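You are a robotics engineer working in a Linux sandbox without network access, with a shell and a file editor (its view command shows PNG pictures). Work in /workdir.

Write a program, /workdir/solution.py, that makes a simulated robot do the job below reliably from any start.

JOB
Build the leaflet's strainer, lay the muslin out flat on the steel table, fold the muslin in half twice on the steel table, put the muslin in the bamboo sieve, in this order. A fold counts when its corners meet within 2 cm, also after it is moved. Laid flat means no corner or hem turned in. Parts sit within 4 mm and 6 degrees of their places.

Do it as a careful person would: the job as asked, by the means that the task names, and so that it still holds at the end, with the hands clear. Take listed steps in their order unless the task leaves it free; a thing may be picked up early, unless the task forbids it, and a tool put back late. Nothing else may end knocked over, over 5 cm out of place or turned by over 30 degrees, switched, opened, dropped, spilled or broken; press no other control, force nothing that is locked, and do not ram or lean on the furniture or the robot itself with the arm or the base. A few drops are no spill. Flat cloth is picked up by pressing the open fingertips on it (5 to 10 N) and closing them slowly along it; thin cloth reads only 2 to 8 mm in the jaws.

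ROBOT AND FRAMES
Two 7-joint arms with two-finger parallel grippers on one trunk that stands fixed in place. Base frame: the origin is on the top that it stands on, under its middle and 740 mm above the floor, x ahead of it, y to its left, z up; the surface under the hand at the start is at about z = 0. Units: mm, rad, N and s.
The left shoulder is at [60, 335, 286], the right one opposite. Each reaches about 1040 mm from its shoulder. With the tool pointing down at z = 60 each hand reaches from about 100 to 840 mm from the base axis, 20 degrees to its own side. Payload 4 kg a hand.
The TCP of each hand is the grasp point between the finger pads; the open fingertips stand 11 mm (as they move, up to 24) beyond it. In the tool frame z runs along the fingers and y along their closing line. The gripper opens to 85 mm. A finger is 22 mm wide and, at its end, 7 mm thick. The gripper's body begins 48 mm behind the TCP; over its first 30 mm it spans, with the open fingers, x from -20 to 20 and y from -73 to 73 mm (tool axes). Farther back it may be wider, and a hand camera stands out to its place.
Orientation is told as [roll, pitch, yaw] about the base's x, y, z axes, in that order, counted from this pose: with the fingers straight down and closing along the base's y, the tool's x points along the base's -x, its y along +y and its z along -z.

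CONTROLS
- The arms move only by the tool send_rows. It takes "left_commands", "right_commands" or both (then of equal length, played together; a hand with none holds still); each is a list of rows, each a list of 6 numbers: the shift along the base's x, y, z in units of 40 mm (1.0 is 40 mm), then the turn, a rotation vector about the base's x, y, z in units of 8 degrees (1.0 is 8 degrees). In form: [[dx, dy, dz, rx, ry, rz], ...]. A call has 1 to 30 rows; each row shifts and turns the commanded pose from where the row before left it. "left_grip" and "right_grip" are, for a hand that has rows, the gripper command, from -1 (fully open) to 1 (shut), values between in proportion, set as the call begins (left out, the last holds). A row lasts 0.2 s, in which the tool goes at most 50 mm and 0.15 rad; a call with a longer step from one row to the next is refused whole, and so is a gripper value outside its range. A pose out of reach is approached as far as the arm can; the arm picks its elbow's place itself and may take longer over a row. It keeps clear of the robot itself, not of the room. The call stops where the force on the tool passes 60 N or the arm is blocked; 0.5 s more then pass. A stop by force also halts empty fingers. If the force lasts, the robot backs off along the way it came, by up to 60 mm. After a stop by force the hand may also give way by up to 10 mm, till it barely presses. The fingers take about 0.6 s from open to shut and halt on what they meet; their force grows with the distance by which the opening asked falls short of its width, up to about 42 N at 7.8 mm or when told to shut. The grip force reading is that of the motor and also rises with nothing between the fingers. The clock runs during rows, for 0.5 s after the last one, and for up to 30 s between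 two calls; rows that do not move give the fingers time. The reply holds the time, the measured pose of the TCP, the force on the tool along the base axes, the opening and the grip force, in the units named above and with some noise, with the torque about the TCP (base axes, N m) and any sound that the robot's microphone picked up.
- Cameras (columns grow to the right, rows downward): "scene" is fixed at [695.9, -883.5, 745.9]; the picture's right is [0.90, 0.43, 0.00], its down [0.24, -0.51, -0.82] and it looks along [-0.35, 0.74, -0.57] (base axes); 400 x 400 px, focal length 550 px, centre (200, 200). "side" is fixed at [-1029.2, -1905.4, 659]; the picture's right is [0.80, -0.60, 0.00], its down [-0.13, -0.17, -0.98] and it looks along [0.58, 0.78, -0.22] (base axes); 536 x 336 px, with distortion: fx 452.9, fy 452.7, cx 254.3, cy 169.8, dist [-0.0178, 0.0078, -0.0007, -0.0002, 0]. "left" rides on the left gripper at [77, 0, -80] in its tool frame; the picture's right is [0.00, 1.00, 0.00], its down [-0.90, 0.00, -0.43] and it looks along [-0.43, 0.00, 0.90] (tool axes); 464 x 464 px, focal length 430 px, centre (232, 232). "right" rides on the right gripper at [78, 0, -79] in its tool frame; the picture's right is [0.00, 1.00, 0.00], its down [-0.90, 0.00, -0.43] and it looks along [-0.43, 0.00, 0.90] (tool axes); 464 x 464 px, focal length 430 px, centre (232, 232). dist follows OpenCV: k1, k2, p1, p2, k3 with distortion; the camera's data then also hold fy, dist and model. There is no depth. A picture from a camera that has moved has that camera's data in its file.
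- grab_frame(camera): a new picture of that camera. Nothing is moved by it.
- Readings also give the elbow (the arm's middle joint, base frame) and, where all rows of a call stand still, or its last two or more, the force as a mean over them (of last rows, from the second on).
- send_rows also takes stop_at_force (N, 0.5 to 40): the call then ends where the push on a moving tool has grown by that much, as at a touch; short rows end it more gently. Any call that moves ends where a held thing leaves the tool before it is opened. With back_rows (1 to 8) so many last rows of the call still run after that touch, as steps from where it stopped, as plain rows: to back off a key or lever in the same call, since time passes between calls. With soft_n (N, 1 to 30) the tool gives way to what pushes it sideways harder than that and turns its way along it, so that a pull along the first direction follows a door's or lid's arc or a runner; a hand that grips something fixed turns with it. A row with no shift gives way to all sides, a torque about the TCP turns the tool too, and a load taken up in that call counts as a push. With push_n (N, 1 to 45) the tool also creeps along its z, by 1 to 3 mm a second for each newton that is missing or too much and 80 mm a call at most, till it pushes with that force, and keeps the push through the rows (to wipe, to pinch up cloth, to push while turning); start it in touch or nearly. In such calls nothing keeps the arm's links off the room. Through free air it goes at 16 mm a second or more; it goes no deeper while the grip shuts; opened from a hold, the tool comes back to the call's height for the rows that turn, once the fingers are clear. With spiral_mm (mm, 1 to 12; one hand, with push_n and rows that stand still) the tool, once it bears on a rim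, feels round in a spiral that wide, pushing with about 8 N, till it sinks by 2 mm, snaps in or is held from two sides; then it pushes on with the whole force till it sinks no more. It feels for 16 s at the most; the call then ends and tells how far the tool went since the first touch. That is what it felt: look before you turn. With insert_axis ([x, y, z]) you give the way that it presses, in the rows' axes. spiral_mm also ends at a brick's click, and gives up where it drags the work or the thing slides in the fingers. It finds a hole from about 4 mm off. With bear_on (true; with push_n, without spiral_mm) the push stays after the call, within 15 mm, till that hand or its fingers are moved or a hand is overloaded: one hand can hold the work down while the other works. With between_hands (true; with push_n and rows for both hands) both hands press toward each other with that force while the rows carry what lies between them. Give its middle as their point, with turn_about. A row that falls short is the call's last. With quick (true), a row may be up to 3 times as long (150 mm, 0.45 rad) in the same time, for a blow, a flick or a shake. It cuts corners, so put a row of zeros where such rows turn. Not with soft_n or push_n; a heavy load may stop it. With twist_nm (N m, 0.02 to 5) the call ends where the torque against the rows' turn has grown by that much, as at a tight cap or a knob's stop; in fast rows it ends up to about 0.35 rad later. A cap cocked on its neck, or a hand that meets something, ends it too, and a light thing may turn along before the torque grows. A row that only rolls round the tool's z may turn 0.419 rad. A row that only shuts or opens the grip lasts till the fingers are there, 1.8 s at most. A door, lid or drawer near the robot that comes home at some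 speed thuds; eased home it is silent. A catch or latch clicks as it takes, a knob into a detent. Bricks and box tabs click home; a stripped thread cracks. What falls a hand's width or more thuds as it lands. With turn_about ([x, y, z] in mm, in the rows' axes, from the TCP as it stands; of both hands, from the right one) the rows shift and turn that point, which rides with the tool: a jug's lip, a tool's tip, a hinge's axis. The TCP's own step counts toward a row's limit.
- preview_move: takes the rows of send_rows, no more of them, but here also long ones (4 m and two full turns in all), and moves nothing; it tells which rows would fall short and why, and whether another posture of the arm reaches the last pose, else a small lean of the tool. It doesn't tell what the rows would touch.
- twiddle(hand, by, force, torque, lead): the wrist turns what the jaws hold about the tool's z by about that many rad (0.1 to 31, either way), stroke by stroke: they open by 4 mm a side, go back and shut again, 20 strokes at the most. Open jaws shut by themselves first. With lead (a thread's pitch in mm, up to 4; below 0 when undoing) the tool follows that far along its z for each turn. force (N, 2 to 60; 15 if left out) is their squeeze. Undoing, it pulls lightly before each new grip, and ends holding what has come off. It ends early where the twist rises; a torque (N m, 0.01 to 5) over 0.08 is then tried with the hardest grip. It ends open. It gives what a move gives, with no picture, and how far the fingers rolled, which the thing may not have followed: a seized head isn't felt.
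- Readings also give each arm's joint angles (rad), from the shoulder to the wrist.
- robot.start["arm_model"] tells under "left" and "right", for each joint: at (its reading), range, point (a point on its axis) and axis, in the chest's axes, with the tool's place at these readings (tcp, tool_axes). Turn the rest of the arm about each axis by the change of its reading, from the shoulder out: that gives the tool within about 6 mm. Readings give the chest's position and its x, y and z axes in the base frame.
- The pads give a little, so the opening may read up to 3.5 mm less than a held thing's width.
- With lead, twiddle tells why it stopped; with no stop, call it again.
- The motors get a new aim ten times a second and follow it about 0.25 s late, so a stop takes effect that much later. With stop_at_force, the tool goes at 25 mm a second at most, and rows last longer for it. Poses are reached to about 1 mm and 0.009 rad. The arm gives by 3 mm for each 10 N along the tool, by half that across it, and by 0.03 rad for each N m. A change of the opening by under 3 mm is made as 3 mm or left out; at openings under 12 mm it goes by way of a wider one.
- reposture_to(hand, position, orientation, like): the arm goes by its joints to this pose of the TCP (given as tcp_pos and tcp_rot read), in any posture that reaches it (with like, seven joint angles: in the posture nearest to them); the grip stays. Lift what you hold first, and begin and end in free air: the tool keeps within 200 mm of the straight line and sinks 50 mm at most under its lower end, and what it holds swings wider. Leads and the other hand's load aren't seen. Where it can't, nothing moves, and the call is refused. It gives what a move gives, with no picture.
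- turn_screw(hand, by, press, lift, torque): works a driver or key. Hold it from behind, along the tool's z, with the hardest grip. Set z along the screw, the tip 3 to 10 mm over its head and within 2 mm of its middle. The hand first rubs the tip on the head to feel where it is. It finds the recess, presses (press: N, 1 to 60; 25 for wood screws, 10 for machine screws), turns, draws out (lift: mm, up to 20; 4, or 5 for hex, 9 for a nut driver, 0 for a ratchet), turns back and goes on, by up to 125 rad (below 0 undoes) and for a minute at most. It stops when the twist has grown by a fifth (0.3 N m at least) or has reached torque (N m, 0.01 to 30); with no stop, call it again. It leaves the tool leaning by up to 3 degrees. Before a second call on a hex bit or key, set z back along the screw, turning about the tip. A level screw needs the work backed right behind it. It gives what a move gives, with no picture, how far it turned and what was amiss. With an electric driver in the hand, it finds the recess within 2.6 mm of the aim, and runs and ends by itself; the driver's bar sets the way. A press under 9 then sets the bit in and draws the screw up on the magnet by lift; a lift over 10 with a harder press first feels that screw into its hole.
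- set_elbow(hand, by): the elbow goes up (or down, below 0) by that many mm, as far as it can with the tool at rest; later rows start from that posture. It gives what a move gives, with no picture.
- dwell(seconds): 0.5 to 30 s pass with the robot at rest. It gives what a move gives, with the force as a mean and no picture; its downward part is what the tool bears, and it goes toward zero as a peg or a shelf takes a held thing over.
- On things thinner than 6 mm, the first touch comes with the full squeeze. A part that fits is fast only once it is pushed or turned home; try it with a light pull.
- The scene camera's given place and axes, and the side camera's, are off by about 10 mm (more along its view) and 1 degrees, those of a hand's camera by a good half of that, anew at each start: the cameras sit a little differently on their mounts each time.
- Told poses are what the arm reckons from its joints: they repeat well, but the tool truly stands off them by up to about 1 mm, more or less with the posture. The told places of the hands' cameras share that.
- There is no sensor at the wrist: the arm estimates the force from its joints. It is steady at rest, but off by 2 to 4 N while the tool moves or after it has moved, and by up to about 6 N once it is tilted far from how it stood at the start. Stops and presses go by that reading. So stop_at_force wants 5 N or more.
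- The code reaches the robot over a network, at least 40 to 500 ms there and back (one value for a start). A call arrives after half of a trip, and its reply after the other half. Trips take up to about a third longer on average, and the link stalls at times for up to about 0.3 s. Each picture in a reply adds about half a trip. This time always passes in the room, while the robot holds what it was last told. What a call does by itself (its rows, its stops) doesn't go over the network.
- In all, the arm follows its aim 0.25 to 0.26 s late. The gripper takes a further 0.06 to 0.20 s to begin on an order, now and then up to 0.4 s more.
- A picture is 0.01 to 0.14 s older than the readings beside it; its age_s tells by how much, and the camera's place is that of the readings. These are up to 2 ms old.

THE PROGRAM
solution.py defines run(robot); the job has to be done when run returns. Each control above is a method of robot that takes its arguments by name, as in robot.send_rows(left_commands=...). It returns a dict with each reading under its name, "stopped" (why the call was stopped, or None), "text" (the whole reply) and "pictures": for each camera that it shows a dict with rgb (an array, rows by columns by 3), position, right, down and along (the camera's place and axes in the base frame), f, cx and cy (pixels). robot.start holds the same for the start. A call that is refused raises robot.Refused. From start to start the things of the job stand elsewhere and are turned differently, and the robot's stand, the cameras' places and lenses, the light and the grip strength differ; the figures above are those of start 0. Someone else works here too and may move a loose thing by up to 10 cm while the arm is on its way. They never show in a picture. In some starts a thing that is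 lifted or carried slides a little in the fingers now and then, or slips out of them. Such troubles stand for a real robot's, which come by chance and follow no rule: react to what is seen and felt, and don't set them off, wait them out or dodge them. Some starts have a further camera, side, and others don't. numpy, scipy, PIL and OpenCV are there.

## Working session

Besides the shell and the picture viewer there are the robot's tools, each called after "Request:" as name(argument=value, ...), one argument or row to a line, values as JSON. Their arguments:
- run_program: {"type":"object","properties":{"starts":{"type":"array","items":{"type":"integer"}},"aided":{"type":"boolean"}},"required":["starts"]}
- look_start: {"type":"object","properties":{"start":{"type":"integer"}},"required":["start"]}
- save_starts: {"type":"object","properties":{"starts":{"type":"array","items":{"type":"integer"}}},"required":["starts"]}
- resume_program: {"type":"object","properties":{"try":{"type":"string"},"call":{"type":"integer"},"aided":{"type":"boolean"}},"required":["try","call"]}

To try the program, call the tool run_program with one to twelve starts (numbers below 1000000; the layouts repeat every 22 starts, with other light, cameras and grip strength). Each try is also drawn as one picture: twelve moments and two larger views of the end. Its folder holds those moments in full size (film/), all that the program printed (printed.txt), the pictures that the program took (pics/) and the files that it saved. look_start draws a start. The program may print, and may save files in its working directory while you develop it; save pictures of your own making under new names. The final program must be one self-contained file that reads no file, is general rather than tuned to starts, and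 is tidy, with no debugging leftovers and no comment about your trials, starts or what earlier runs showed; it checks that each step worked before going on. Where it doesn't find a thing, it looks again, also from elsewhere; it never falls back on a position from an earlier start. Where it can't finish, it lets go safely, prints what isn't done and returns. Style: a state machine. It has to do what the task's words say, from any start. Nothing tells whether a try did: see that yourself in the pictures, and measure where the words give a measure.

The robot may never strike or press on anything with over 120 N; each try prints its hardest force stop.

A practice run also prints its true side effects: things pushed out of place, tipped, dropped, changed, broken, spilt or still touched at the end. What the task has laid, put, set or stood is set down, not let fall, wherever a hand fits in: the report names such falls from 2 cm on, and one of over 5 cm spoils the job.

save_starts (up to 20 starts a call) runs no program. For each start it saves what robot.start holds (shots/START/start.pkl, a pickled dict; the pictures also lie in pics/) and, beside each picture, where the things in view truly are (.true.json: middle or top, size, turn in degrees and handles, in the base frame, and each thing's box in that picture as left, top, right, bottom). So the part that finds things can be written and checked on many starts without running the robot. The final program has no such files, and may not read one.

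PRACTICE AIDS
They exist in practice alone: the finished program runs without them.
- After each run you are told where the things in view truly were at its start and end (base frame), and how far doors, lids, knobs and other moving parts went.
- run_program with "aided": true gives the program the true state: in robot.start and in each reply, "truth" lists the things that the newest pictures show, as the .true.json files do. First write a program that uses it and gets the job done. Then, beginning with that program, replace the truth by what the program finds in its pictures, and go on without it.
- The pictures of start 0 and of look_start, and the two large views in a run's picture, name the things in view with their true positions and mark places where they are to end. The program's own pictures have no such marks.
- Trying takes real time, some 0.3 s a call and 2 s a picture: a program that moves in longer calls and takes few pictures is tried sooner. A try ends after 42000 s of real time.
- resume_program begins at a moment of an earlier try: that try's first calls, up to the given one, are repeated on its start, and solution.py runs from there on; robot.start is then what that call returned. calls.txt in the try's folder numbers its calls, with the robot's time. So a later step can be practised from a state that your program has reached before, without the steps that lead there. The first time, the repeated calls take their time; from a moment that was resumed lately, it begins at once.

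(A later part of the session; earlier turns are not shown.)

```bash
cd /workdir; cat src/65_muslin.py
```

```text
# ---------------------------------------------------------------- the muslin

class OutOfReach(Setback):
    """The muslin lies where the hands cannot work on it."""


class Muslin:
    """Spreads, folds and carries the muslin."""

    def __init__(self, arms, room):
        self.arms, self.room = arms, room
        self.lanes = lanes_in(room)
        self.place, self.outline = min(self.lanes)[2], None
        self.folds = 0
        self.facing = 0.0                       # the heading of the side that was last held
        self.loose = 4                          # where the folded muslin's corners lie, in eighths of a turn from there
        self.flaws = []                         # how rumpled it was before each smoothing since it was last put down
        self.tried, self.hoped = [], 0.0        # where it was last held, and the cover that should have come of it
        self.shifts = self.misses = 0

    # ---- looking

    def glance(self, place):
        """A view from each hand, looking back towards the robot, where the steel mirrors least."""
        return self.arms.look_from({
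            hand: self.arms.viewpoint(hand, at_height(place + [-15, 50 * SIDE[hand]], 0), 560,
                                      [180 + 35 * SIDE[hand]], (20, 28)) for hand in HANDS})

    def look(self):
        """Finds the outline, and looks from elsewhere for as long as that shows more of it."""
        views, place, unseen = [], self.place, np.inf
        for elsewhere in ((330, -60), (330, 260), (200, 60), None):
            views += self.glance(np.clip(place, (230, -90), (420, 170)))
            self.outline, place = find_cloth(views, self.room), elsewhere
            if self.outline is not None:
                if not 12 <= len(self.outline.hidden) < unseen - 8:
                    break
                place, unseen = self.outline.hidden.mean(axis=0), len(self.outline.hidden)
        if self.outline is None:
            raise Setback("the muslin is not in view on the table")
        self.place = self.outline.middle
        a, b, c, d = self.outline.corners if self.cover > 0.8 else self.outline.box
        self.facing += wrap(heading(b + c - a - d) - self.facing, 90)
        note('LOOK', len(views), round(self.outline.area / HEM ** 2, 2), self.outline.sides, self.outline.dents, self.place, true('muslin'))

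    def check_edges(self, hands, places):
        """Makes sure, from close by, that the muslin's edges still run through these places."""
        views = [self.arms.look(hand) for hand in hands]
        for place in places:
            outward = unit(place - self.place)
            found = [hem_beyond(view, place + aside * across(outward), outward, 28) for view in views for aside in (-45, 0, 45)]
            note('hems', found)
            if not any(beyond is not None and abs(beyond) < 9 for beyond in found) and not self.misses:
                self.misses += 1
                raise Setback("the muslin's edge is not where it was")

    def towards(self, eighths):
        return direction(self.facing + 45 * eighths)

    @property
    def stack(self):
        return STACKS[self.folds]

    @property
    def cover(self):
        """The area that it covers, as a share of what it should."""
        return self.outline.area / np.prod(self.stack.size)

    @property
    def flaw(self):
        return np.maximum([*self.outline.dents - 8, *shortfall(self.outline) - 10], 0).sum()

    def is_in_shape(self):
        """Whether it lacks no more than smoothing."""
        if self.cover < 0.8 or self.outline.area < 0.88 * self.outline.size.prod():
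            return False
        return (self.outline.sides < np.tile(self.stack.size, 2) * 1.03 + 9).all()

    def is_neat(self):
        """Whether no corner or hem is turned in. A corner that only curls up looks a little blunt however often it is stroked."""
        allowance = 4 * (len(self.flaws) > 1)
        return (self.cover > 0.92 and self.outline.dents.max() <= 12 + allowance
                and shortfall(self.outline).max() <= 16 + allowance)

    def yields_to_smoothing(self):
        return len(self.flaws) < 2 or len(self.flaws) < 5 and self.flaw < self.flaws[-1] - 6

    def lies_in(self, sieve):
        """Whether the sieve's floor is covered with cloth, and its rim is bare."""
        self.arms.park("left")
        view = self.arms.look_at("right", sieve.pose[:3], 370, [270], [0])
        points = Grid((-104, -104), (105, 105), 2.0).points
        out = np.abs(points).max(axis=-1)
        cloth = pale(*view.tint) & view.clear
        floor, rim = (sample(cloth, view.project(to_base(sieve.pose, at_height(points, z)))) for z in (8, 42))
        note('END', floor[out < 60].mean(), rim[out > 101].mean(), true('muslin'))
        return floor[out < 60].mean() > 0.5 and rim[out > 101].mean() < 0.06

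    # ---- handling

    def follow(self, course, step=30, **options):
        return self.arms.move({hand: [poses[hand] for poses in course] for hand in course[0]}, step=step, **options)

    def carry(self, course, first, last, step):
        """Follows part of a course. If a hand has lost the cloth, takes it back to where the course began."""
        arms = self.arms
        try:
            self.follow(course[first:last], step)
            if min(map(arms.opening, course[0])) < 0.4:
                raise Slipped("the muslin is not between the fingers")
        except Setback:
            reached = np.argmin([sum(length(p - arms.pose(hand)) for hand, p in poses.items()) for poses in course[:last]])
            back = course[reached:0:-1] + [raised(course[0], 5)]
            self.follow(back, step, despite_slips=True)
            self.let_go(course[0])
            self.misses += 1
            raise

    def hover(self, poses, opening):
        self.arms.travel(raised(poses, 85), opening)

    def pinch(self, poses, gathered=None):
        """Presses the open fingertips on the cloth, gathers it between the hands if asked to, and closes them along it."""
        arms = self.arms
        arms.move({hand: p + pose(z=self.stack.skim + 3.5) for hand, p in poses.items()}, step=20, rest=2)
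        arms.shift(poses, (0, 0, 0), rest=7, push_n=9)
        if gathered and length(span_of(gathered) - span_of(poses)) > 8:
            arms.move({hand: arms.pose(hand) + gathered[hand] - poses[hand] for hand in HANDS}, step=8, push_n=9)
        arms.grip(poses, 0, push_n=9)
        note('pinched', [arms.opening(h) for h in poses])

    def clamp(self, course):
        """Takes the edge that juts over the table's between the level fingers, in the first pose of a course."""
        arms, ((hand, p),) = self.arms, course[0].items()
        beside = placed(p, pose(z=45))
        arms.travel({hand: beside + pose(z=130)}, 52)
        arms.move({hand: beside - pose(z=10)}, step=25, rest=2)
        snap(arms, 'b', course[0])
        arms.move({hand: p - pose(z=10)}, step=8, stop_at_force=9)
        arms.shift([hand], (0, 0, 10), rest=0)
        arms.grip([hand], 0, rest=1)
        note('pinched', [arms.opening(hand)], arms.force(hand))
        snap(arms, 'c', course[0])
        if arms.opening(hand) < 0.4:
            arms.move({hand: [beside, beside + pose(z=200)]}, grips={hand: 20})
            raise Setback("the muslin's edge is not where it was")

    def let_go(self, poses, by=(0, 0, 20), opening=PINCH_OPENING):
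        """Opens the fingers, draws them out of the cloth by this shift, and lifts them."""
        self.arms.grip(poses, opening)
        self.arms.shift(poses, by, step=8, rest=0)
        self.arms.shift(poses, (0, 0, 70), step=25, rest=0)
        self.flaws = []

    def slide(self, options):
        """Slides the muslin under spread fingertips through the easiest of these paths, each given after its cost."""
        best, plan = 4.0, None
        for extra, path in options:
            cost, course = plan_line(self.room, [[p] for p in path], IN_A_SLIDE, best - extra, ONE_HANDED)
            if course:
                best, plan = cost + extra, course
        note('SLIDE', best, plan)
        if plan is None:
            raise OutOfReach("the muslin cannot be slid that way")
        (hand,) = plan[0]
        self.arms.drag(hand, [poses[hand] + pose(z=self.stack.skim - 13) for poses in plan], WIDE_OPEN)
        change = plan[-1][hand] - plan[0][hand]
        self.place, self.facing = self.place + change[:2], self.facing + change[YAW]

    def shift(self):
        """Draws it by its leading edge to a lane that suits the way it lies, or else a little way aside."""
        yaw = heading(self.outline.box[1] - self.outline.box[0])
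        way = min(lane for lane in self.lanes if abs(wrap(lane[1] - yaw, 90)) <= 8)[2] - self.place
        if length(way) < 35 or self.misses:
            way += 55 * direction(270 + 135 * self.shifts)
        self.shifts, self.misses, rim = self.shifts + 1, self.misses + 1, self.outline.points
        lead = rim[(unit(rim - self.place) @ way).argmax()] - 35 * unit(way)
        starts = [(share, pose(*lead + share * (self.place - lead), 0, heading(way) + 90)) for share in (0, 0.5, 1)]
        self.slide((share + abs(turn) / 90, [start + pose(yaw=turn), start + pose(*way, 0, turn)])
                   for share, start in starts for turn in (0, 45, -45, 90))

    def slide_along(self, path):
        self.slide((turn / 300, [p + pose(yaw=turn) for p in path]) for turn in (0, 90))

    def turn(self):
        """Slides it round till its crease faces the robot."""
        self.slide_along(slide_to_edge(self.room, self.outline, self.towards(6), -35))

    # ---- smoothing

    def plan_stroke(self, corners, end, outward, run):
        best, plan, start = 2.0, None, end - run * outward
        for rank, place in enumerate(holds_for(corners, start, outward)):
            for turn, (stroker, holder), yaw in itertools.product((90, 270, 0, 180), (HANDS, HANDS[::-1]),
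                                                                  (heading(start - place), 180, 120, 240)):
                hold, first = unwound(holder, pose(*place, 0, yaw)), unwound(stroker, pose(*start, 0, heading(outward) + turn))
                extra = 0.15 * rank + 0.4 * (turn % 180 == 0)
                if extra < best:
                    stations = [{holder: hold, stroker: first + pose(*ahead * outward)} for ahead in (0, run)]
                    cost, course = plan_course(self.room, stations, best - extra, IN_A_STROKE)
                    if course:
                        best, plan = cost + extra - 0.05, (stroker, holder, course)
        return plan

    def stroke(self, corners, end, outward, run):
        """Holds the cloth down with one hand and brushes outward just over it with the other. Tells whether they could reach."""
        arms, plan = self.arms, self.plan_stroke(corners, end, outward, run)
        if plan is None:
            note('UNREACHED', end, outward)
            return False
        stroker, holder, (first, last) = plan
        arms.travel({hand: p + pose(z=60) for hand, p in first.items()}, 0)
        arms.move({hand: p + pose(z=self.stack.skim) for hand, p in first.items()}, step=20)
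        arms.shift([holder], (0, 0, 0), rest=3, push_n=12, bear_on=True)
        arms.move({stroker: last[stroker] + pose(z=self.stack.skim)}, step=5, stop_at_force=9)
        note('stroke', arms.readings['stopped'], stroker, first[stroker], arms.pose(stroker) - last[stroker], arms.force(stroker), arms.force(holder))
        arms.shift(HANDS, (0, 0, 60), step=20, grips=dict.fromkeys(HANDS, 14))
        return True

    def smooth(self):
        """Strokes out what is turned in, by turns along the hems and along the diagonals."""
        note('PASS', len(self.flaws))
        reached = [self.stroke(self.outline.corners, *stroke) for stroke in strokes_for(self.outline, len(self.flaws) % 2)]
        if reached and not any(reached):
            raise OutOfReach("a corner of the muslin is out of reach")
        self.flaws.append(self.flaw)

    # ---- laying out

    def grasps(self):
        """Ways to take hold of what may be the ends of a hem, the likeliest first."""
        outline = self.outline

        def cost(pair):
            tried = sum(length(tip.place - place) < 60 for tip in pair for place in self.tried)
            return hem_cost(outline, *pair) + tried * (0.3 + 0.3 * self.misses + 1.2 * (self.cover < self.hoped))

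        if self.is_in_shape():
            order = sorted(range(4), key=lambda k: -outline.corners[[k - 1, k]].sum(axis=0) @ self.towards(0))
            return [grasp_hem(np.linspace(*outline.corners[[k - 1, k]], 150)) for k in order]
        pairs = sorted((pair for pair in itertools.permutations(outline.tips, 2) if length(pair[0].place - pair[1].place) > 130), key=cost)
        note('PAIR', [round(cost(pair), 2) for pair in pairs[:3]])
        return [grasp_hem(outline.stretch(a, b)) if self.cover > V['edge'] and max(a.angle, b.angle) < 125 and min(a.angle, b.angle) > 60
                else grasp_tips(a, b, 16 + 5 * (self.misses % 3)) for a, b in pairs[:10]]

    def plan_laying(self, grasp, flipped):
        """The easiest way to lift the muslin and lay it in a lane, with the same or the other face up.

        Gives the course up, the course down, and the lane's middle and heading.
        """
        ends = [place.copy() for place in grasp.places[::1 if flipped else -1]]
        start, splay, way = edge_pose(*ends), 180 - grasp.splay if flipped else grasp.splay, (ends[0] - ends[1])[:2]
        span = min(length(way), HEM - 58)
        gathered = [end - pose(*side * unit(way) * (length(way) - span) / 2) for end, side in zip(ends, (1, -1))]
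        lifting = [ends, gathered, [end + pose(z=60) for end in gathered]]
        holds = [hold for hold in TWO_HANDED if plan_line(self.room, lifting[:1], grasp.leeway, 2, [hold])[1]]
        for end, side in zip(itertools.chain(*lifting), itertools.cycle((1, -1))):
            end[YAW] = start[YAW] + side * splay + wrap(end[YAW] - start[YAW] - side * splay)
        best, plan = max(0, min(self.lanes)[0]) + 3, None
        for extra, angle, middle, path in sorted((cost + abs(wrap(lane[0] - start[YAW])) / 300, *lane) for cost, *lane in self.lanes):
            if extra + 0.25 > best:
                break
            *over, lane = trailing(start, middle, angle, path[:1])
            lines = lifting + [line(p, span, splay) for p in (*over, lane)]
            down = trailing(lane, middle, angle, path)[1:]
            cost, course = plan_line(self.room, lines + [line(p, grasp.span, splay) for p in down], grasp.leeway, min(2, best - extra), holds)
            if course:
                best, plan = cost + extra, (course[:-len(path)], course[-len(path):], middle, angle, path is SWINGING)
        return plan

    def lay_out(self):
        """Lifts the muslin by what may be a hem, draws that taut and lays it out.

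        One that is in shape already is flipped, so that corners tucked under it come to lie on top.
        """
        arms, in_shape = self.arms, self.is_in_shape()
        for grasp in self.grasps():
            plan = self.plan_laying(grasp, in_shape or self.cover < 0.5 or V['flip'])
            if plan:
                break
        else:
            raise OutOfReach("no hem of the muslin is within reach")
        up, down, middle, angle, quick = plan
        note('GRASP', grasp.splay, in_shape, 'quick' * quick, angle, middle)
        self.tried, self.hoped = [fingertips(p) for p in up[0].values()], 0.0
        self.hover(up[0], STACKS[0].opening)
        self.pinch(up[0], up[1])
        self.carry(up[1:], 1, 2, 30)
        self.follow(up[3:], 40, despite_slips=True)
        if grasp.span > length(span_of(up[-1])) + 8:
            taut = self.follow(down[:1], 3, stop_at_force=7, despite_slips=True)
            down = [widened(poses, length(span_of({hand: arms.pose(hand) for hand in HANDS})) - 6 * taut) for poses in down]
            if taut:
                down = plan_course(self.room, [{hand: tip_of(p) for hand, p in poses.items()} for poses in down])[1]
        note('stretch', grasp.span, length(span_of(down[0])), [arms.opening(h) for h in HANDS])
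        down = [widened(poses, length(span_of(poses)) - 2) for poses in down[1:]]
        if quick:
            self.follow(down[:1], rest=3, despite_slips=True)
            self.follow(down[1:-1], 145, quick=True, despite_slips=True)
        self.follow(down[-quick:], despite_slips=True)
        self.tried, self.hoped = [fingertips(p) for p in down[-1].values()], self.cover + 0.1
        self.place, self.facing, self.misses = middle, angle, 0
        self.let_go(down[-1], (*14 * direction(angle), 30), 24)

    # ---- folding and stowing

    def plan_fold(self):
        """The easiest way to lift the muslin by a line across its middle and lay it in a lane, doubled.

        Gives the course, that line's ends, and the lane's middle and heading.
        """
        halves = (self.outline.corners + np.roll(self.outline.corners, -1, axis=0)) / 2
        creases = [halves[[k, k - 2]] for k in range(0, 4, 1 + self.folds)]
        options = [(abs(wrap(270 - edge_pose(*ends)[YAW])) / 400, ends, np.array([x, self.room.left_edge - 125]), 270)
                   for ends in creases for x in (400, 440)]
        best, plan = 4.0, None
        for extra, ends, middle, angle in sorted(options, key=lambda option: option[0]):
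            if extra + 0.2 > best:
                break
            start, span = edge_pose(*ends), length(ends[0] - ends[1]) - 2 * INSET
            lines = [line(start, span)] + [line(p, span - 2) for p in (start + pose(z=40), *trailing(start, middle, angle, DRAPING))]
            cost, course = plan_line(self.room, lines, IN_A_FOLD, min(2.5, best - extra))
            if course:
                best, plan = cost + extra, (course, ends, middle, angle)
        note('FOLD', self.folds, best, plan and ([p[3:] for p in plan[0][0].values()], [p[3:] for p in plan[0][-1].values()], plan[1:]))
        return plan

    def fold(self):
        """Lifts the muslin by its middle, so that its halves come to hang edge on edge, and trails them onto the table."""
        plan = self.plan_fold()
        if plan is None:
            raise OutOfReach("the muslin's middle is out of reach")
        course, ends, middle, angle = plan
        self.hover(course[0], self.stack.opening)
        self.check_edges(HANDS, ends)
        self.pinch(course[0])
        snap(self.arms, 'p', ['left'])
        self.carry(course, 1, 3, 20)
        self.carry(course, 3, -3, 30)
        snap(self.arms, 'h', ['left'])
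        self.follow(course[-3:], 17, despite_slips=True)
        self.loose = 4 - self.folds * int(np.sign((ends[0] - ends[1]) @ self.towards(4)))
        self.place, self.facing, self.folds, self.misses = middle, angle, self.folds + 1, 0
        self.let_go(course[-1], (*20 * direction(angle), 24), 20)

    def stow(self, sieve):
        """Takes all four corners of the folded muslin at the table's edge, and trails it into the sieve."""
        side = 4
        path = slide_to_edge(self.room, self.outline, self.towards(side), OVERHANG)
        corners = to_base(path[-1], to_local(path[0], at_height(self.outline.corners, 0)))[:, :2]
        corners, aside = np.roll(corners, -corners.sum(axis=1).argmax(), axis=0), V['aside'] * (side - self.loose) * bool(side)
        room = copy.copy(self.room)
        room.things = [thing for thing in room.things if thing.shape is LEAFLET]
        cost, course = plan_line(room, stowing(corners, aside, sieve.pose), HELD_FLAT, holds=ONE_HANDED[:2])
        note('STOW', cost, course and [c['left'][3:] for c in course[-5:]])
        if course is None:
            raise OutOfReach("the folded muslin is out of reach")
        self.slide_along(path)
        self.arms.travel({"right": ASIDE})
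        self.clamp(course)
        self.carry(course, 1, 3, 20)
        self.carry(course, 3, -4, 30)
        snap(self.arms, 'o', course[0])
        self.follow(course[-4:], 15, despite_slips=True)
        snap(self.arms, 'e', course[0])
        self.let_go(course[0], 40 * axes_of(course[-1]["left"])[:, 2], 16)
```

```bash
cd /workdir; cat src/10_geometry.py src/30_outline.py src/40_motion.py
```

```text
"""Builds the strainer, spreads the muslin, folds it twice and lays it in the sieve.

Lengths are in mm and angles in degrees, in the base frame. A pose is an array
[x, y, z, yaw, pitch, roll]; for a thing, x, y, z is the middle of its underside.
"""
import copy
import itertools
import re
from collections import Counter
from contextlib import suppress
from dataclasses import dataclass, field
from enum import Enum
from functools import cached_property
from typing import Callable

import cv2
import numpy as np
from scipy.ndimage import gaussian_filter1d
from scipy.optimize import least_squares
from scipy.signal import find_peaks
from scipy.spatial.transform import Rotation

HANDS = ("left", "right")
OTHER = {"left": "right", "right": "left"}
SIDE = {"left": 1, "right": -1}
YAW, PITCH, ROLL = 3, 4, 5


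class Setback(Exception):
    """A step did not work, but may be tried again."""


# ---------------------------------------------------------------- geometry

def pose(x=0.0, y=0.0, z=0.0, yaw=0.0, pitch=0.0, roll=0.0):
    return np.array([x, y, z, yaw, pitch, roll], float)


def axes_of(p):
    """The rotation matrix of a pose."""
    (cy, cp, cr), (sy, sp, sr) = np.cos(np.radians(p[3:])), np.sin(np.radians(p[3:]))
    return np.array([[cy * cp, cy * sp * sr - sy * cr, cy * sp * cr + sy * sr],
                     [sy * cp, sy * sp * sr + cy * cr, sy * sp * cr - cy * sr],
                     [-sp, cp * sr, cp * cr]])


def to_base(p, points):
    return np.asarray(points, float) @ axes_of(p).T + p[:3]


def to_local(p, points):
    return (np.asarray(points, float) - p[:3]) @ axes_of(p)


def pose_from(place, axes, yaw_near):
    roll, pitch, yaw = Rotation.from_matrix(axes).as_euler("xyz", degrees=True)
    return pose(*place, yaw_near + wrap(yaw - yaw_near), pitch, roll)


def placed(frame, local):
    """A pose that is given in this frame, in the base frame."""
    return pose_from(to_base(frame, local[:3]), axes_of(frame) @ axes_of(local), frame[3] + local[3])


def seen_from(frame, p):
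    """A pose that is given in the base frame, in this frame."""
    return pose_from(to_local(frame, p[:3]), axes_of(frame).T @ axes_of(p), p[3] - frame[3])


def wrap(angle, period=360.0):
    return (angle + period / 2) % period - period / 2


def length(v):
    return np.linalg.norm(v, axis=-1)


def unit(v):
    v = np.asarray(v, float)
    return v / (length(v)[..., None] + 1e-9)


def heading(v):
    return np.degrees(np.arctan2(v[1], v[0]))


def direction(angle):
    return np.array([np.cos(np.radians(angle)), np.sin(np.radians(angle))])


def across(v):
    """A vector of the plane, turned a quarter to the left."""
    return np.stack([-v[..., 1], v[..., 0]], axis=-1)


def at_height(points, z):
    points = np.asarray(points, float)[..., :2]
    return np.concatenate([points, np.broadcast_to(z, points.shape[:-1])[..., None]], axis=-1)


def box_corners(box):
    return np.array(list(itertools.product(*box)), float)


def between(a, b, count):
    """So many evenly spaced poses after a, up to b."""
    return a + np.multiply.outer(np.arange(1, count + 1) / count, b - a)


# ---------------------------------------------------------------- the muslin's outline

FINE = Grid((-20, -340), (700, 520), 1.5)


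@dataclass
class Tip:
    """A place where the outline comes to a point."""
    place: np.ndarray
    outward: np.ndarray
    angle: float
    index: int


@dataclass
class Outline:
    points: np.ndarray   # 2 mm apart, anticlockwise
    hidden: np.ndarray   # those of them beyond which no camera could see

    @cached_property
    def area(self):
        return cv2.contourArea(self.points)

    @cached_property
    def middle(self):
        moments = cv2.moments(self.points)
        return np.array([moments["m10"], moments["m01"]]) / moments["m00"]

    @cached_property
    def box(self):
        """The corners of the smallest rectangle round it, anticlockwise, with a long side first."""
        corners = cv2.boxPoints(cv2.minAreaRect(self.points)).astype(float)
        corners = corners[np.argsort(heading((corners - corners.mean(axis=0)).T))]
        return np.roll(corners, -length(np.diff(corners[:3], axis=0)).argmax(), axis=0)

    @cached_property
    def size(self):
        return length(np.diff(self.box[:3], axis=0))

    @cached_property
    def corners(self):
        """Where the lines of its four sides meet, in the order of the box's corners."""
        lines = []
        for a, b in zip(self.box, np.roll(self.box, -1, axis=0)):
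            along, inside = (self.points - a) @ (b - a) / length(b - a) ** 2, (self.points - self.middle) @ across(b - a)
            side = self.points[(np.abs(along - 0.5) < 0.38) & (inside < 0)]
            way, point = cv2.fitLine(side, cv2.DIST_HUBER, 0, 0.01, 0.01).reshape(2, 2)
            lines.append(np.cross([*point, 1], [*way, 0]))
        meetings = np.cross(np.roll(lines, 1, axis=0), lines)
        return meetings[:, :2] / meetings[:, 2:]

    @cached_property
    def sides(self):
        return length(np.roll(self.corners, -1, axis=0) - self.corners)

    @cached_property
    def dents(self):
        """How far the outline stays from each of its corners."""
        return length(self.corners[:, None] - self.points).min(axis=1)

    @cached_property
    def tips(self):
        behind, ahead = (unit(sum(np.roll(self.points, way * k, axis=0) - self.points for k in range(8, 22)))
                         for way in (1, -1))
        angles = (heading(behind.T) - heading(ahead.T)) % 360
        sharpest = np.min([np.roll(angles, k) for k in range(-11, 12)], axis=0)
        return [Tip(self.points[k].astype(float), -unit(behind[k] + ahead[k]), angles[k], k)
                for k in np.flatnonzero((angles == sharpest) & (angles < 155))]

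    def stretch(self, first, second):
        """The outline's points from one tip on to another."""
        return np.roll(self.points, -first.index, axis=0)[:(second.index - first.index) % len(self.points) + 1]


def find_cloth(views, room):
    """The outline of what is warm in colour in every view of it and has a sharp edge, unlike the steel's reflections."""
    x, y = FINE.points.transpose(2, 0, 1)
    on_table = (x < room.wall - 10) & (y < room.left_edge - 6)
    maps, proofs = [], 0
    for view in views:
        for solid in room.solids():
            view.hide(solid)
        glare = cv2.GaussianBlur(view.rgb[..., 0], (0, 0), 0.8) > 246
        maps.append(view.from_above(np.maximum(view.warmth, np.where(glare, 0.06, -1)), FINE, 2))
        proofs = proofs + view.from_above(2 - glare, FINE, 2)[0]
    seen = on_table & (proofs > 1.5)
    warmth = np.min([np.where(clear, warm, 1) for warm, clear in maps], axis=0) * seen
    disc = cv2.getStructuringElement(cv2.MORPH_ELLIPSE, (9, 9))
    smooth = cv2.GaussianBlur(warmth, (0, 0), 1)
    contrast = np.max([cv2.morphologyEx(cv2.GaussianBlur(warm, (0, 0), 1), cv2.MORPH_GRADIENT, disc)
                       * cv2.erode(np.uint8(clear), disc, iterations=2) for warm, clear in maps], axis=0)
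    best, core = 3.0, None
    for level in np.arange(0.015, 0.061, 0.005):
        patches = cv2.morphologyEx(np.uint8((smooth > level) & (smooth < 0.13)), cv2.MORPH_OPEN, np.ones((3, 3)))
        for rim in cv2.findContours(patches, cv2.RETR_EXTERNAL, cv2.CHAIN_APPROX_NONE)[0]:
            score = (np.minimum(contrast[rim[:, 0, 1], rim[:, 0, 0]], 0.06) - 0.025).sum()
            if score > best and cv2.contourArea(rim) * FINE.cell ** 2 > 2500:
                best, core = score, cv2.fillPoly(np.zeros_like(patches), [rim], 1)
    if core is None:
        return None
    high, low = cv2.dilate(smooth, disc), cv2.erode(smooth, disc)
    edge = (2 * warmth > high + low) & (high - low > 0.025)
    cloth = (cv2.dilate(core, disc) & edge) | cv2.erode(core, np.ones((3, 3)))
    rim = max(cv2.findContours(cloth, cv2.RETR_EXTERNAL, cv2.CHAIN_APPROX_NONE)[0], key=len)[:, 0]
    points = gaussian_filter1d(FINE.place(rim), 1.2, axis=0, mode="wrap")
    run = np.cumsum(length(points - np.roll(points, 1, axis=0)))
    points = np.column_stack([np.interp(np.arange(0, run[-1], 2), run, v, period=run[-1]) for v in points.T])
    hidden = sample(cv2.erode(np.uint8(seen), disc), FINE.pixel(points)[None])[0] < 0.5
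    return Outline(np.float32(points), points[hidden])


def hem_beyond(view, point, outward, reach):
    """How far beyond the point the outermost sharp edge lies in a close view, or None. The steel's reflections are blurred."""
    steps = np.arange(-reach, reach, 0.3)
    lines = point + steps[:, None] * outward + np.arange(-8.5, 9, 0.5)[:, None, None] * across(outward)
    pixels = view.project(at_height(lines, 2))
    colours = sample(np.sqrt(view.balanced), pixels).reshape(7, 5, -1, 3).mean(axis=1)
    colours += 2 * (colours - colours.mean(axis=2, keepdims=True))
    fine, coarse = (gaussian_filter1d(colours, width, axis=1, order=1) for width in (2, 9))
    visible = cv2.erode(sample(view.clear, pixels), np.ones((1, 15))).reshape(7, 5, -1).min(axis=1) > 0.99
    found = []
    for sharpness in (length(fine) - length(coarse)) * visible:
        peaks, _ = find_peaks(sharpness, height=max(0.15, 0.2 * sharpness.max()))
        found.extend(steps[peaks[-1:]])
    if len(found) > 3 and np.sort(np.abs(found - np.median(found)))[3] < 3:
        return np.median(found)
    return None


# ---------------------------------------------------------------- room and reach

SHOULDER = {hand: np.array([60.0, 335.0 * SIDE[hand], 286.0]) for hand in HANDS}
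UPPER_ARM, FOREARM, HAND_LENGTH = 421, 314, 310
WIDE_OPEN, PINCH_OPENING = 85, 36
FINGERTIPS = 24   # how far the shut fingertips stand beyond the grasp point
PARKED = {"left": pose(400, 420, 320, 150), "right": pose(400, -440, 320, 210)}
ASIDE = pose(300, -640, 420, 150)   # the right hand's place while the left one is over the pan


def holding(tip):
    """The hand's pose in which its fingertips have this pose, with their lowest edge at its height."""
    edge = np.abs(axes_of(tip)[2, :2]) @ [11, 8]
    return pose(*to_base(tip, [0, 0, FINGERTIPS]) + [0, 0, edge], *tip[3:])


def tip_of(p):
    """The other way round."""
    return 2 * p - holding(p)


def fingertips(p):
    return to_base(p, [0, 0, -FINGERTIPS])[:2]


def hand_balls(p, opening):
    """Balls (x, y, z, radius) that fill a hand, its camera and its wrist."""
    finger = opening / 2
    balls = [(-78, 0, 100, 20), (45, 0, 105, 24), (0, 0, 125, 40), (0, 0, 175, 38), (0, 0, 225, 38),
             (0, 0, 275, 48), (0, 0, 310, 55)]
    for side in (-1, 1):
        balls += [(-55, 28 * side, 155, 26), (0, 48 * side, 72, 22), (0, (finger + 18) * side, 32, 17),
                  (0, (finger + 2) * side, -6, 10)]
    balls = np.array(balls, float)
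    return np.column_stack([to_base(p, balls[:, :3]), balls[:, 3]])


def gap(balls, others):
    return (length(balls[:, None, :3] - others[:, :3]) - balls[:, None, 3] - others[:, 3]).min()


def wrist_of(hand, p):
    """Where the wrist is, from the shoulder."""
    return to_base(p, [0, 0, HAND_LENGTH]) - SHOULDER[hand]


def unwound(hand, p):
    """The pose with its yaw counted within the one turn that the wrist can make."""
    bearing = heading(wrist_of(hand, p))
    return pose(*p[:3], bearing + (p[3] - bearing) % 360, *p[4:])


def forearm_to(wrist):
    """The forearm's direction, with the elbow up."""
    reach = length(wrist)
    bend = np.clip((FOREARM ** 2 + reach ** 2 - UPPER_ARM ** 2) / (2 * FOREARM * reach), -1, 1)
    slope = np.arcsin(wrist[2] / reach) - np.arccos(bend)
    return np.append(unit(wrist[:2]) * np.cos(slope), np.sin(slope))


def arm_balls(hand, p, opening):
    """Balls that fill an arm and its hand."""
    wrist = wrist_of(hand, p)
    elbow = wrist - FOREARM * forearm_to(wrist)
    points = np.vstack([between(wrist, elbow, 4), between(elbow, 0.5 * elbow, 2)])
    return np.vstack([hand_balls(p, opening), np.column_stack([points + SHOULDER[hand], np.full(len(points), 55)])])


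def strain(hand, p):
    """0 where the arm takes this pose with ease, 1 or more at its limits."""
    wrist = wrist_of(hand, p)
    reach, out = length(wrist), length(wrist[:2])
    kink = np.degrees(np.arccos(np.clip(-forearm_to(wrist) @ axes_of(p)[:, 2], -1, 1)))
    twist = abs(p[3] - heading(wrist) - 180)
    return max(0.0, (300 - reach) / 45, (reach - 680) / 42, (270 - out) / 110, (kink - 95) / 20,
               (twist - 140) / 30, (abs(heading(wrist)) - 80) / 30)


class Room:
    """What the hands have to keep clear of."""

    POSTS = ((0, 0, 62, 120), (0, 0, 35, 800), (60, 330, 50, 340), (60, -330, 50, 340))  # x, y, radius, height

    def __init__(self):
        self.wall, self.right_edge, self.left_edge = np.inf, -np.inf, np.inf
        self.things = []

    def distances(self, points, ignore=()):
        """From each point to the nearest obstacle other than the table top."""
        nearest = self.wall - points[:, 0]
        for x, y, radius, height in self.POSTS:
            nearest = np.minimum(nearest, np.maximum(length(points[:, :2] - [x, y]) - radius, points[:, 2] - height))
        for thing in self.things:
            if thing not in ignore:
                local = to_local(thing.pose, points)
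                for low, high in np.transpose(thing.shape.boxes, (0, 2, 1)):
                    beyond = np.maximum(low - local, local - high)
                    nearest = np.minimum(nearest, length(np.maximum(beyond, 0)) + np.minimum(beyond.max(axis=1), 0))
        return nearest

    def solids(self):
        """The corners of everything that may block a view."""
        ring = direction(np.arange(0, 360, 30)).T
        posts = [np.vstack([at_height([x, y] + radius * ring, z) for z in (0, min(height, 340))])
                 for x, y, radius, height in self.POSTS]
        return posts + [thing.solids(4)[0] if thing.shape is LEAFLET else np.vstack(thing.solids(4)) for thing in self.things]

    def clearance(self, balls, ignore=()):
        return (self.distances(balls[:, :3], ignore) - balls[:, 3]).min()


def awkwardness(room, poses, ignore=()):
    """Near 0 where the hands take these poses with ease and in the clear, over 1 at the limit."""
    cost, bodies = 0.0, []
    for hand, p in poses.items():
        balls = arm_balls(hand, p, PINCH_OPENING)
        radii = balls[:, 3]
        off_table = np.where(radii > 10, np.maximum(balls[:, 2], balls[:, 1] - room.left_edge), np.inf)
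        free = np.minimum(room.distances(balls[:, :3], ignore), off_table) - radii
        cost += strain(hand, p) ** 4 + 7 * max(0, 1 - (free / np.clip(1.3 * radii - 5, 12, 32)).min()) ** 2
        bodies.append(balls)
    if len(poses) > 1:
        crossed = (poses["right"] - poses["left"])[1]
        cost += (max(0, 35 - gap(*bodies)) / 18) ** 2 + (max(0, crossed) / 200) ** 2
    return cost


def find_way(start, goal, clear, moving):
    """Waypoints for a pair of hands: straight, else over the top, else where branches from both ends meet."""
    if clear(start, goal):
        return [goal]
    trees = [[start]], [[goal]]
    for rise in (0, 70, 150):
        up, over = start.copy(), goal.copy()
        up[:, 2] = over[:, 2] = np.maximum(start, goal)[:, 2] + rise * moving[:, 0]
        if clear(start, up) and clear(goal, over):
            if clear(up, over):
                return [up, over, goal]
            trees[0].append([start, up])
            trees[1].append([goal, over])
    chance = np.random.default_rng(0)
    for k in range(2500):
        near, far = trees[k % 2], trees[1 - k % 2]
        branch = near[int(len(near) * chance.random() ** 2)]
        stride = chance.normal(size=(2, 6)) * pose(70, 70, 60, 25) * chance.random()
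        node = branch[-1] + chance.random((2, 6)) ** 3 * (far[0][0] - branch[-1]) + moving * stride
        if clear(branch[-1], node):
            near.append(branch + [node])
            other = min(far, key=lambda other: length(other[-1] - node).sum() * (1 + chance.random()))
            if clear(node, other[-1]):
                way, kept = (near[-1] + other[::-1])[::1 - 2 * (k % 2)], [0]
                while kept[-1] < len(way) - 1:
                    reached = (j for j in range(len(way) - 1, kept[-1] + 1, -1) if clear(way[kept[-1]], way[j]))
                    kept.append(next(reached, kept[-1] + 1))
                return [way[j] for j in kept[1:]]
    return None


def eye_pose(target, distance, yaw, tilt=0.0):
    """The hand's pose in which its camera looks at the target, so far tilted from straight down."""
    p = pose(yaw=yaw, pitch=25.5 - tilt)
    p[:3] = to_base(pose(*target, yaw, -tilt), [0, 0, distance]) - axes_of(p) @ [-77, 0, 80]
    return p


# ---------------------------------------------------------------- the arms

class Slipped(Setback):
    """What a hand held has left it."""


class Arms:
    def __init__(self, robot, room):
        self.robot, self.room = robot, room
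        self.readings = robot.start
        self.mounts = {hand: pose() for hand in HANDS}
        self.casts = {}
        self.last_yaw = {hand: 180.0 for hand in HANDS}

    def pose(self, hand):
        roll, pitch, yaw = np.degrees(self.readings[hand + "_tcp_rot"])
        yaw = self.last_yaw[hand] + wrap(yaw - self.last_yaw[hand])
        return pose(*self.readings[hand + "_tcp_pos"], yaw, pitch, roll)

    def opening(self, hand):
        return self.readings[hand + "_gripper_width"]

    def force(self, hand):
        return np.array(self.readings[hand + "_contact_force"], float)

    def balls(self, hand):
        return hand_balls(self.pose(hand), self.opening(hand))

    def play(self, paths, grips=None, despite_slips=False, **options):
        """Takes the hands through their poses, one a row. Tells whether a touch ended it early."""
        options.update({hand + "_grip": 1 - 2 * opening / WIDE_OPEN for hand, opening in (grips or {}).items()})
        done, aims = 0, {hand: self.pose(hand) for hand in paths}
        while done < max(map(len, paths.values())):
            commands = {}
            for hand, path in paths.items():
                poses = np.vstack([aims[hand], path[done:done + 30]])
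                turns = Rotation.from_matrix([axes_of(b) @ axes_of(a).T for a, b in zip(poses, poses[1:])])
                rows = np.hstack([np.diff(poses[:, :3], axis=0) / 40, turns.as_rotvec(degrees=True) / 8])
                commands[hand + "_commands"], aims[hand] = rows.tolist(), poses[-1]
            self.readings = self.robot.send_rows(**commands, **options)
            stopped = self.readings["stopped"]
            row = re.search(r"stopped in row (\d+)", self.readings["text"])
            done += int(row[1]) if row else 30
            self.last_yaw.update({hand: path[:done][-1][YAW] for hand, path in paths.items()})
            if stopped and "left the tool" in stopped:
                if not despite_slips:
                    raise Slipped(stopped)
                aims = {hand: self.pose(hand) for hand in paths}
            elif stopped:
                if not options.keys() & {"stop_at_force", "spiral_mm"}:
                    raise Setback(stopped)
                return True
        return False

    def move(self, routes, step=45.0, grips=None, rest=1, **options):
        """Moves each hand in straight lines through its pose or poses, `step` mm a row."""
        routes = {hand: np.vstack([self.pose(hand), route]) for hand, route in routes.items()}
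        paths = {hand: [] for hand in routes}
        for k in range(1, max(map(len, routes.values()))):
            legs = {hand: route[[min(k - 1, len(route) - 1), min(k, len(route) - 1)]] for hand, route in routes.items()}
            count = max(max(length((b - a)[:3]) / step, length((b - a)[3:]) / max(7.5, step / 6)) for a, b in legs.values())
            for hand, (a, b) in legs.items():
                paths[hand].extend(between(a, b, int(count) + 1))
        return self.play({hand: path + path[-1:] * rest for hand, path in paths.items()}, grips, **options)

    def shift(self, hands, by, **options):
        return self.move({hand: self.pose(hand) + pose(*by) for hand in hands}, **options)

    def grip(self, hands, opening, **options):
        self.shift(hands, (0, 0, 0), grips={hand: opening for hand in hands}, **{"rest": 0, **options})

    def route(self, goals, opening=None, load=None, ignore=()):
        """For each of these hands, the poses by which it gets to its goal in the clear, with the balls of its load."""
        start = np.array([self.pose(hand) for hand in HANDS])
        goal = np.array([goals.get(hand, p) for hand, p in zip(HANDS, start)])

        def trouble(pair):
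            bodies, values = [], []
            for hand, p in zip(HANDS, pair):
                balls = arm_balls(hand, p, opening if hand in goals and opening else self.opening(hand))
                if hand in goals and load is not None:
                    balls = np.vstack([balls, np.column_stack([to_base(p, load[:, :3]), load[:, 3]])])
                if hand in goals:
                    values += [15 - self.room.clearance(balls, ignore), 70 - (balls[:, 2] - balls[:, 3]).min(),
                               30 * (strain(hand, p) - 0.9)]
                bodies.append(balls)
            return np.array(values + [20 - gap(*bodies)])

        ends = [(end, np.maximum(trouble(end), 0) + 2) for end in (start, goal)]

        def limits(pair):
            """Only near its ends may the way be as tight as they are."""
            return np.max([tight if length((pair - end)[:, :3]).max() < 90 else np.minimum(tight, 10) for end, tight in ends], axis=0)

        def clear(a, b):
            pairs = between(a, b, int(length(b - a).max() / 20) + 1)
            return all((trouble(pair) < limits(pair)).all() for pair in itertools.chain(pairs[::-5], pairs))

        way = find_way(start, goal, clear, np.array([[hand in goals] for hand in HANDS]))
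        if way is None:
            raise Setback("there is no clear way for the hands")
        return {hand: [pair[HANDS.index(hand)] for pair in way] for hand in goals}

    def travel(self, goals, opening=None):
        """Takes empty hands through free air, and straightens an arm whose elbow has drifted on the way."""
        grips = None if opening is None else {hand: opening for hand in goals}
        self.move(self.route(goals, opening), grips=grips, rest=2)
        for hand, goal in goals.items():
            awry = abs(self.readings[hand + "_joint angles"][2]) > 0.9 or length(self.pose(hand) - goal) > 8
            balls = self.balls(hand)
            if awry and goal[2] > 200 and min(self.room.clearance(balls), gap(balls, self.balls(OTHER[hand]))) > 90:
                with suppress(self.robot.Refused):
                    self.reposture(hand, goal)
        self.check_arrival(goals)

    def check_arrival(self, goals):
        for hand, goal in goals.items():
            if length(self.pose(hand) - goal) > 8:
                raise Setback(f"the {hand} hand fell short of its place")

    def reposture(self, hand, p):
        """Goes to a pose in free air, with the elbow up and the wrist unwound."""
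        bearing = heading(wrist_of(hand, p))
        like = [-SIDE[hand] * np.radians(bearing), 0.2, 0, 1.6, 0, 1.3, -SIDE[hand] * np.radians(p[3] - bearing - 180)]
        self.readings = self.robot.reposture_to(hand=hand, position=p[:3].tolist(), like=[float(v) for v in like],
                                                orientation=np.radians(wrap(p[:2:-1])).tolist())
        self.last_yaw[hand] = p[3]

    def park(self, *hands):
        away = {hand: PARKED[hand] for hand in hands if length(self.pose(hand) - PARKED[hand]) > 8}
        if away:
            self.travel(away)

    def drag(self, hand, path, opening):
        """Presses the fingertips on what lies under them in the first of these poses, and slides it through the others."""
        self.park(OTHER[hand])
        self.travel({hand: path[0] + pose(z=90)}, opening)
        self.move({hand: path[0] + pose(z=30)}, rest=0)
        self.move({hand: path[0] + pose(z=4)}, step=10, stop_at_force=9)
        self.shift([hand], (0, 0, 0), rest=6, push_n=7)
        self.move({hand: self.pose(hand) + np.subtract(path[1:], path[0])}, step=10, push_n=7, despite_slips=True)
        self.shift([hand], (0, 0, 90), step=25, despite_slips=True)

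    def settle(self):
        """Sets down whatever the hands hold, and lifts them clear."""
        holders = [hand for hand in HANDS if 0.4 < self.opening(hand) < 22]
        if holders:
            self.shift(holders, (0, 0, 28 - min(self.pose(hand)[2] for hand in holders)), step=10,
                       stop_at_force=9, despite_slips=True)
            self.grip(holders, PINCH_OPENING, rest=1)
        low = [hand for hand in HANDS if self.pose(hand)[2] < 200]
        if low:
            self.shift(low, (0, 0, 70), step=25)

    def viewpoint(self, hand, target, distance, yaws=range(0, 360, 30), tilts=(0, 12, 25)):
        """The easiest pose for looking at the target, from nearer if need be. The first of the tilts is preferred."""
        def cost(p):
            balls = hand_balls(p, WIDE_OPEN)
            tight = max(0, 30 - self.room.clearance(balls), 50 - gap(balls, self.balls(OTHER[hand])))
            return (3 * strain(hand, p) ** 2 + tight / 10 + abs(p[3] - self.pose(hand)[3]) / 400
                    + abs(p[4] - poses[0][4]) / 60)

        for nearer in range(0, 121, 30):
            poses = [unwound(hand, eye_pose(target, distance - nearer, yaw, tilt)) for tilt in tilts for yaw in yaws]
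            best = min(poses, key=cost)
            if strain(hand, best) < 0.85:
                break
        return best

    def look(self, hand):
        picture = self.robot.grab_frame(camera=hand)["pictures"][hand]
        view = View(picture, hand, self.mounts[hand], self.casts.get(hand))
        for box in finger_boxes(self.opening(hand)):
            view.hide(to_base(self.pose(hand), box_corners(box)))
        for *centre, radius in self.balls(OTHER[hand]):
            view.hide(centre + box_corners([(-radius, radius)] * 3) @ view.told_axes.T)
        return view

    def look_from(self, viewpoints):
        self.travel(viewpoints, WIDE_OPEN)
        return [self.look(hand) for hand in viewpoints]

    def look_at(self, hand, *where, **how):
        return self.look_from({hand: self.viewpoint(hand, *where, **how)})[0]
```

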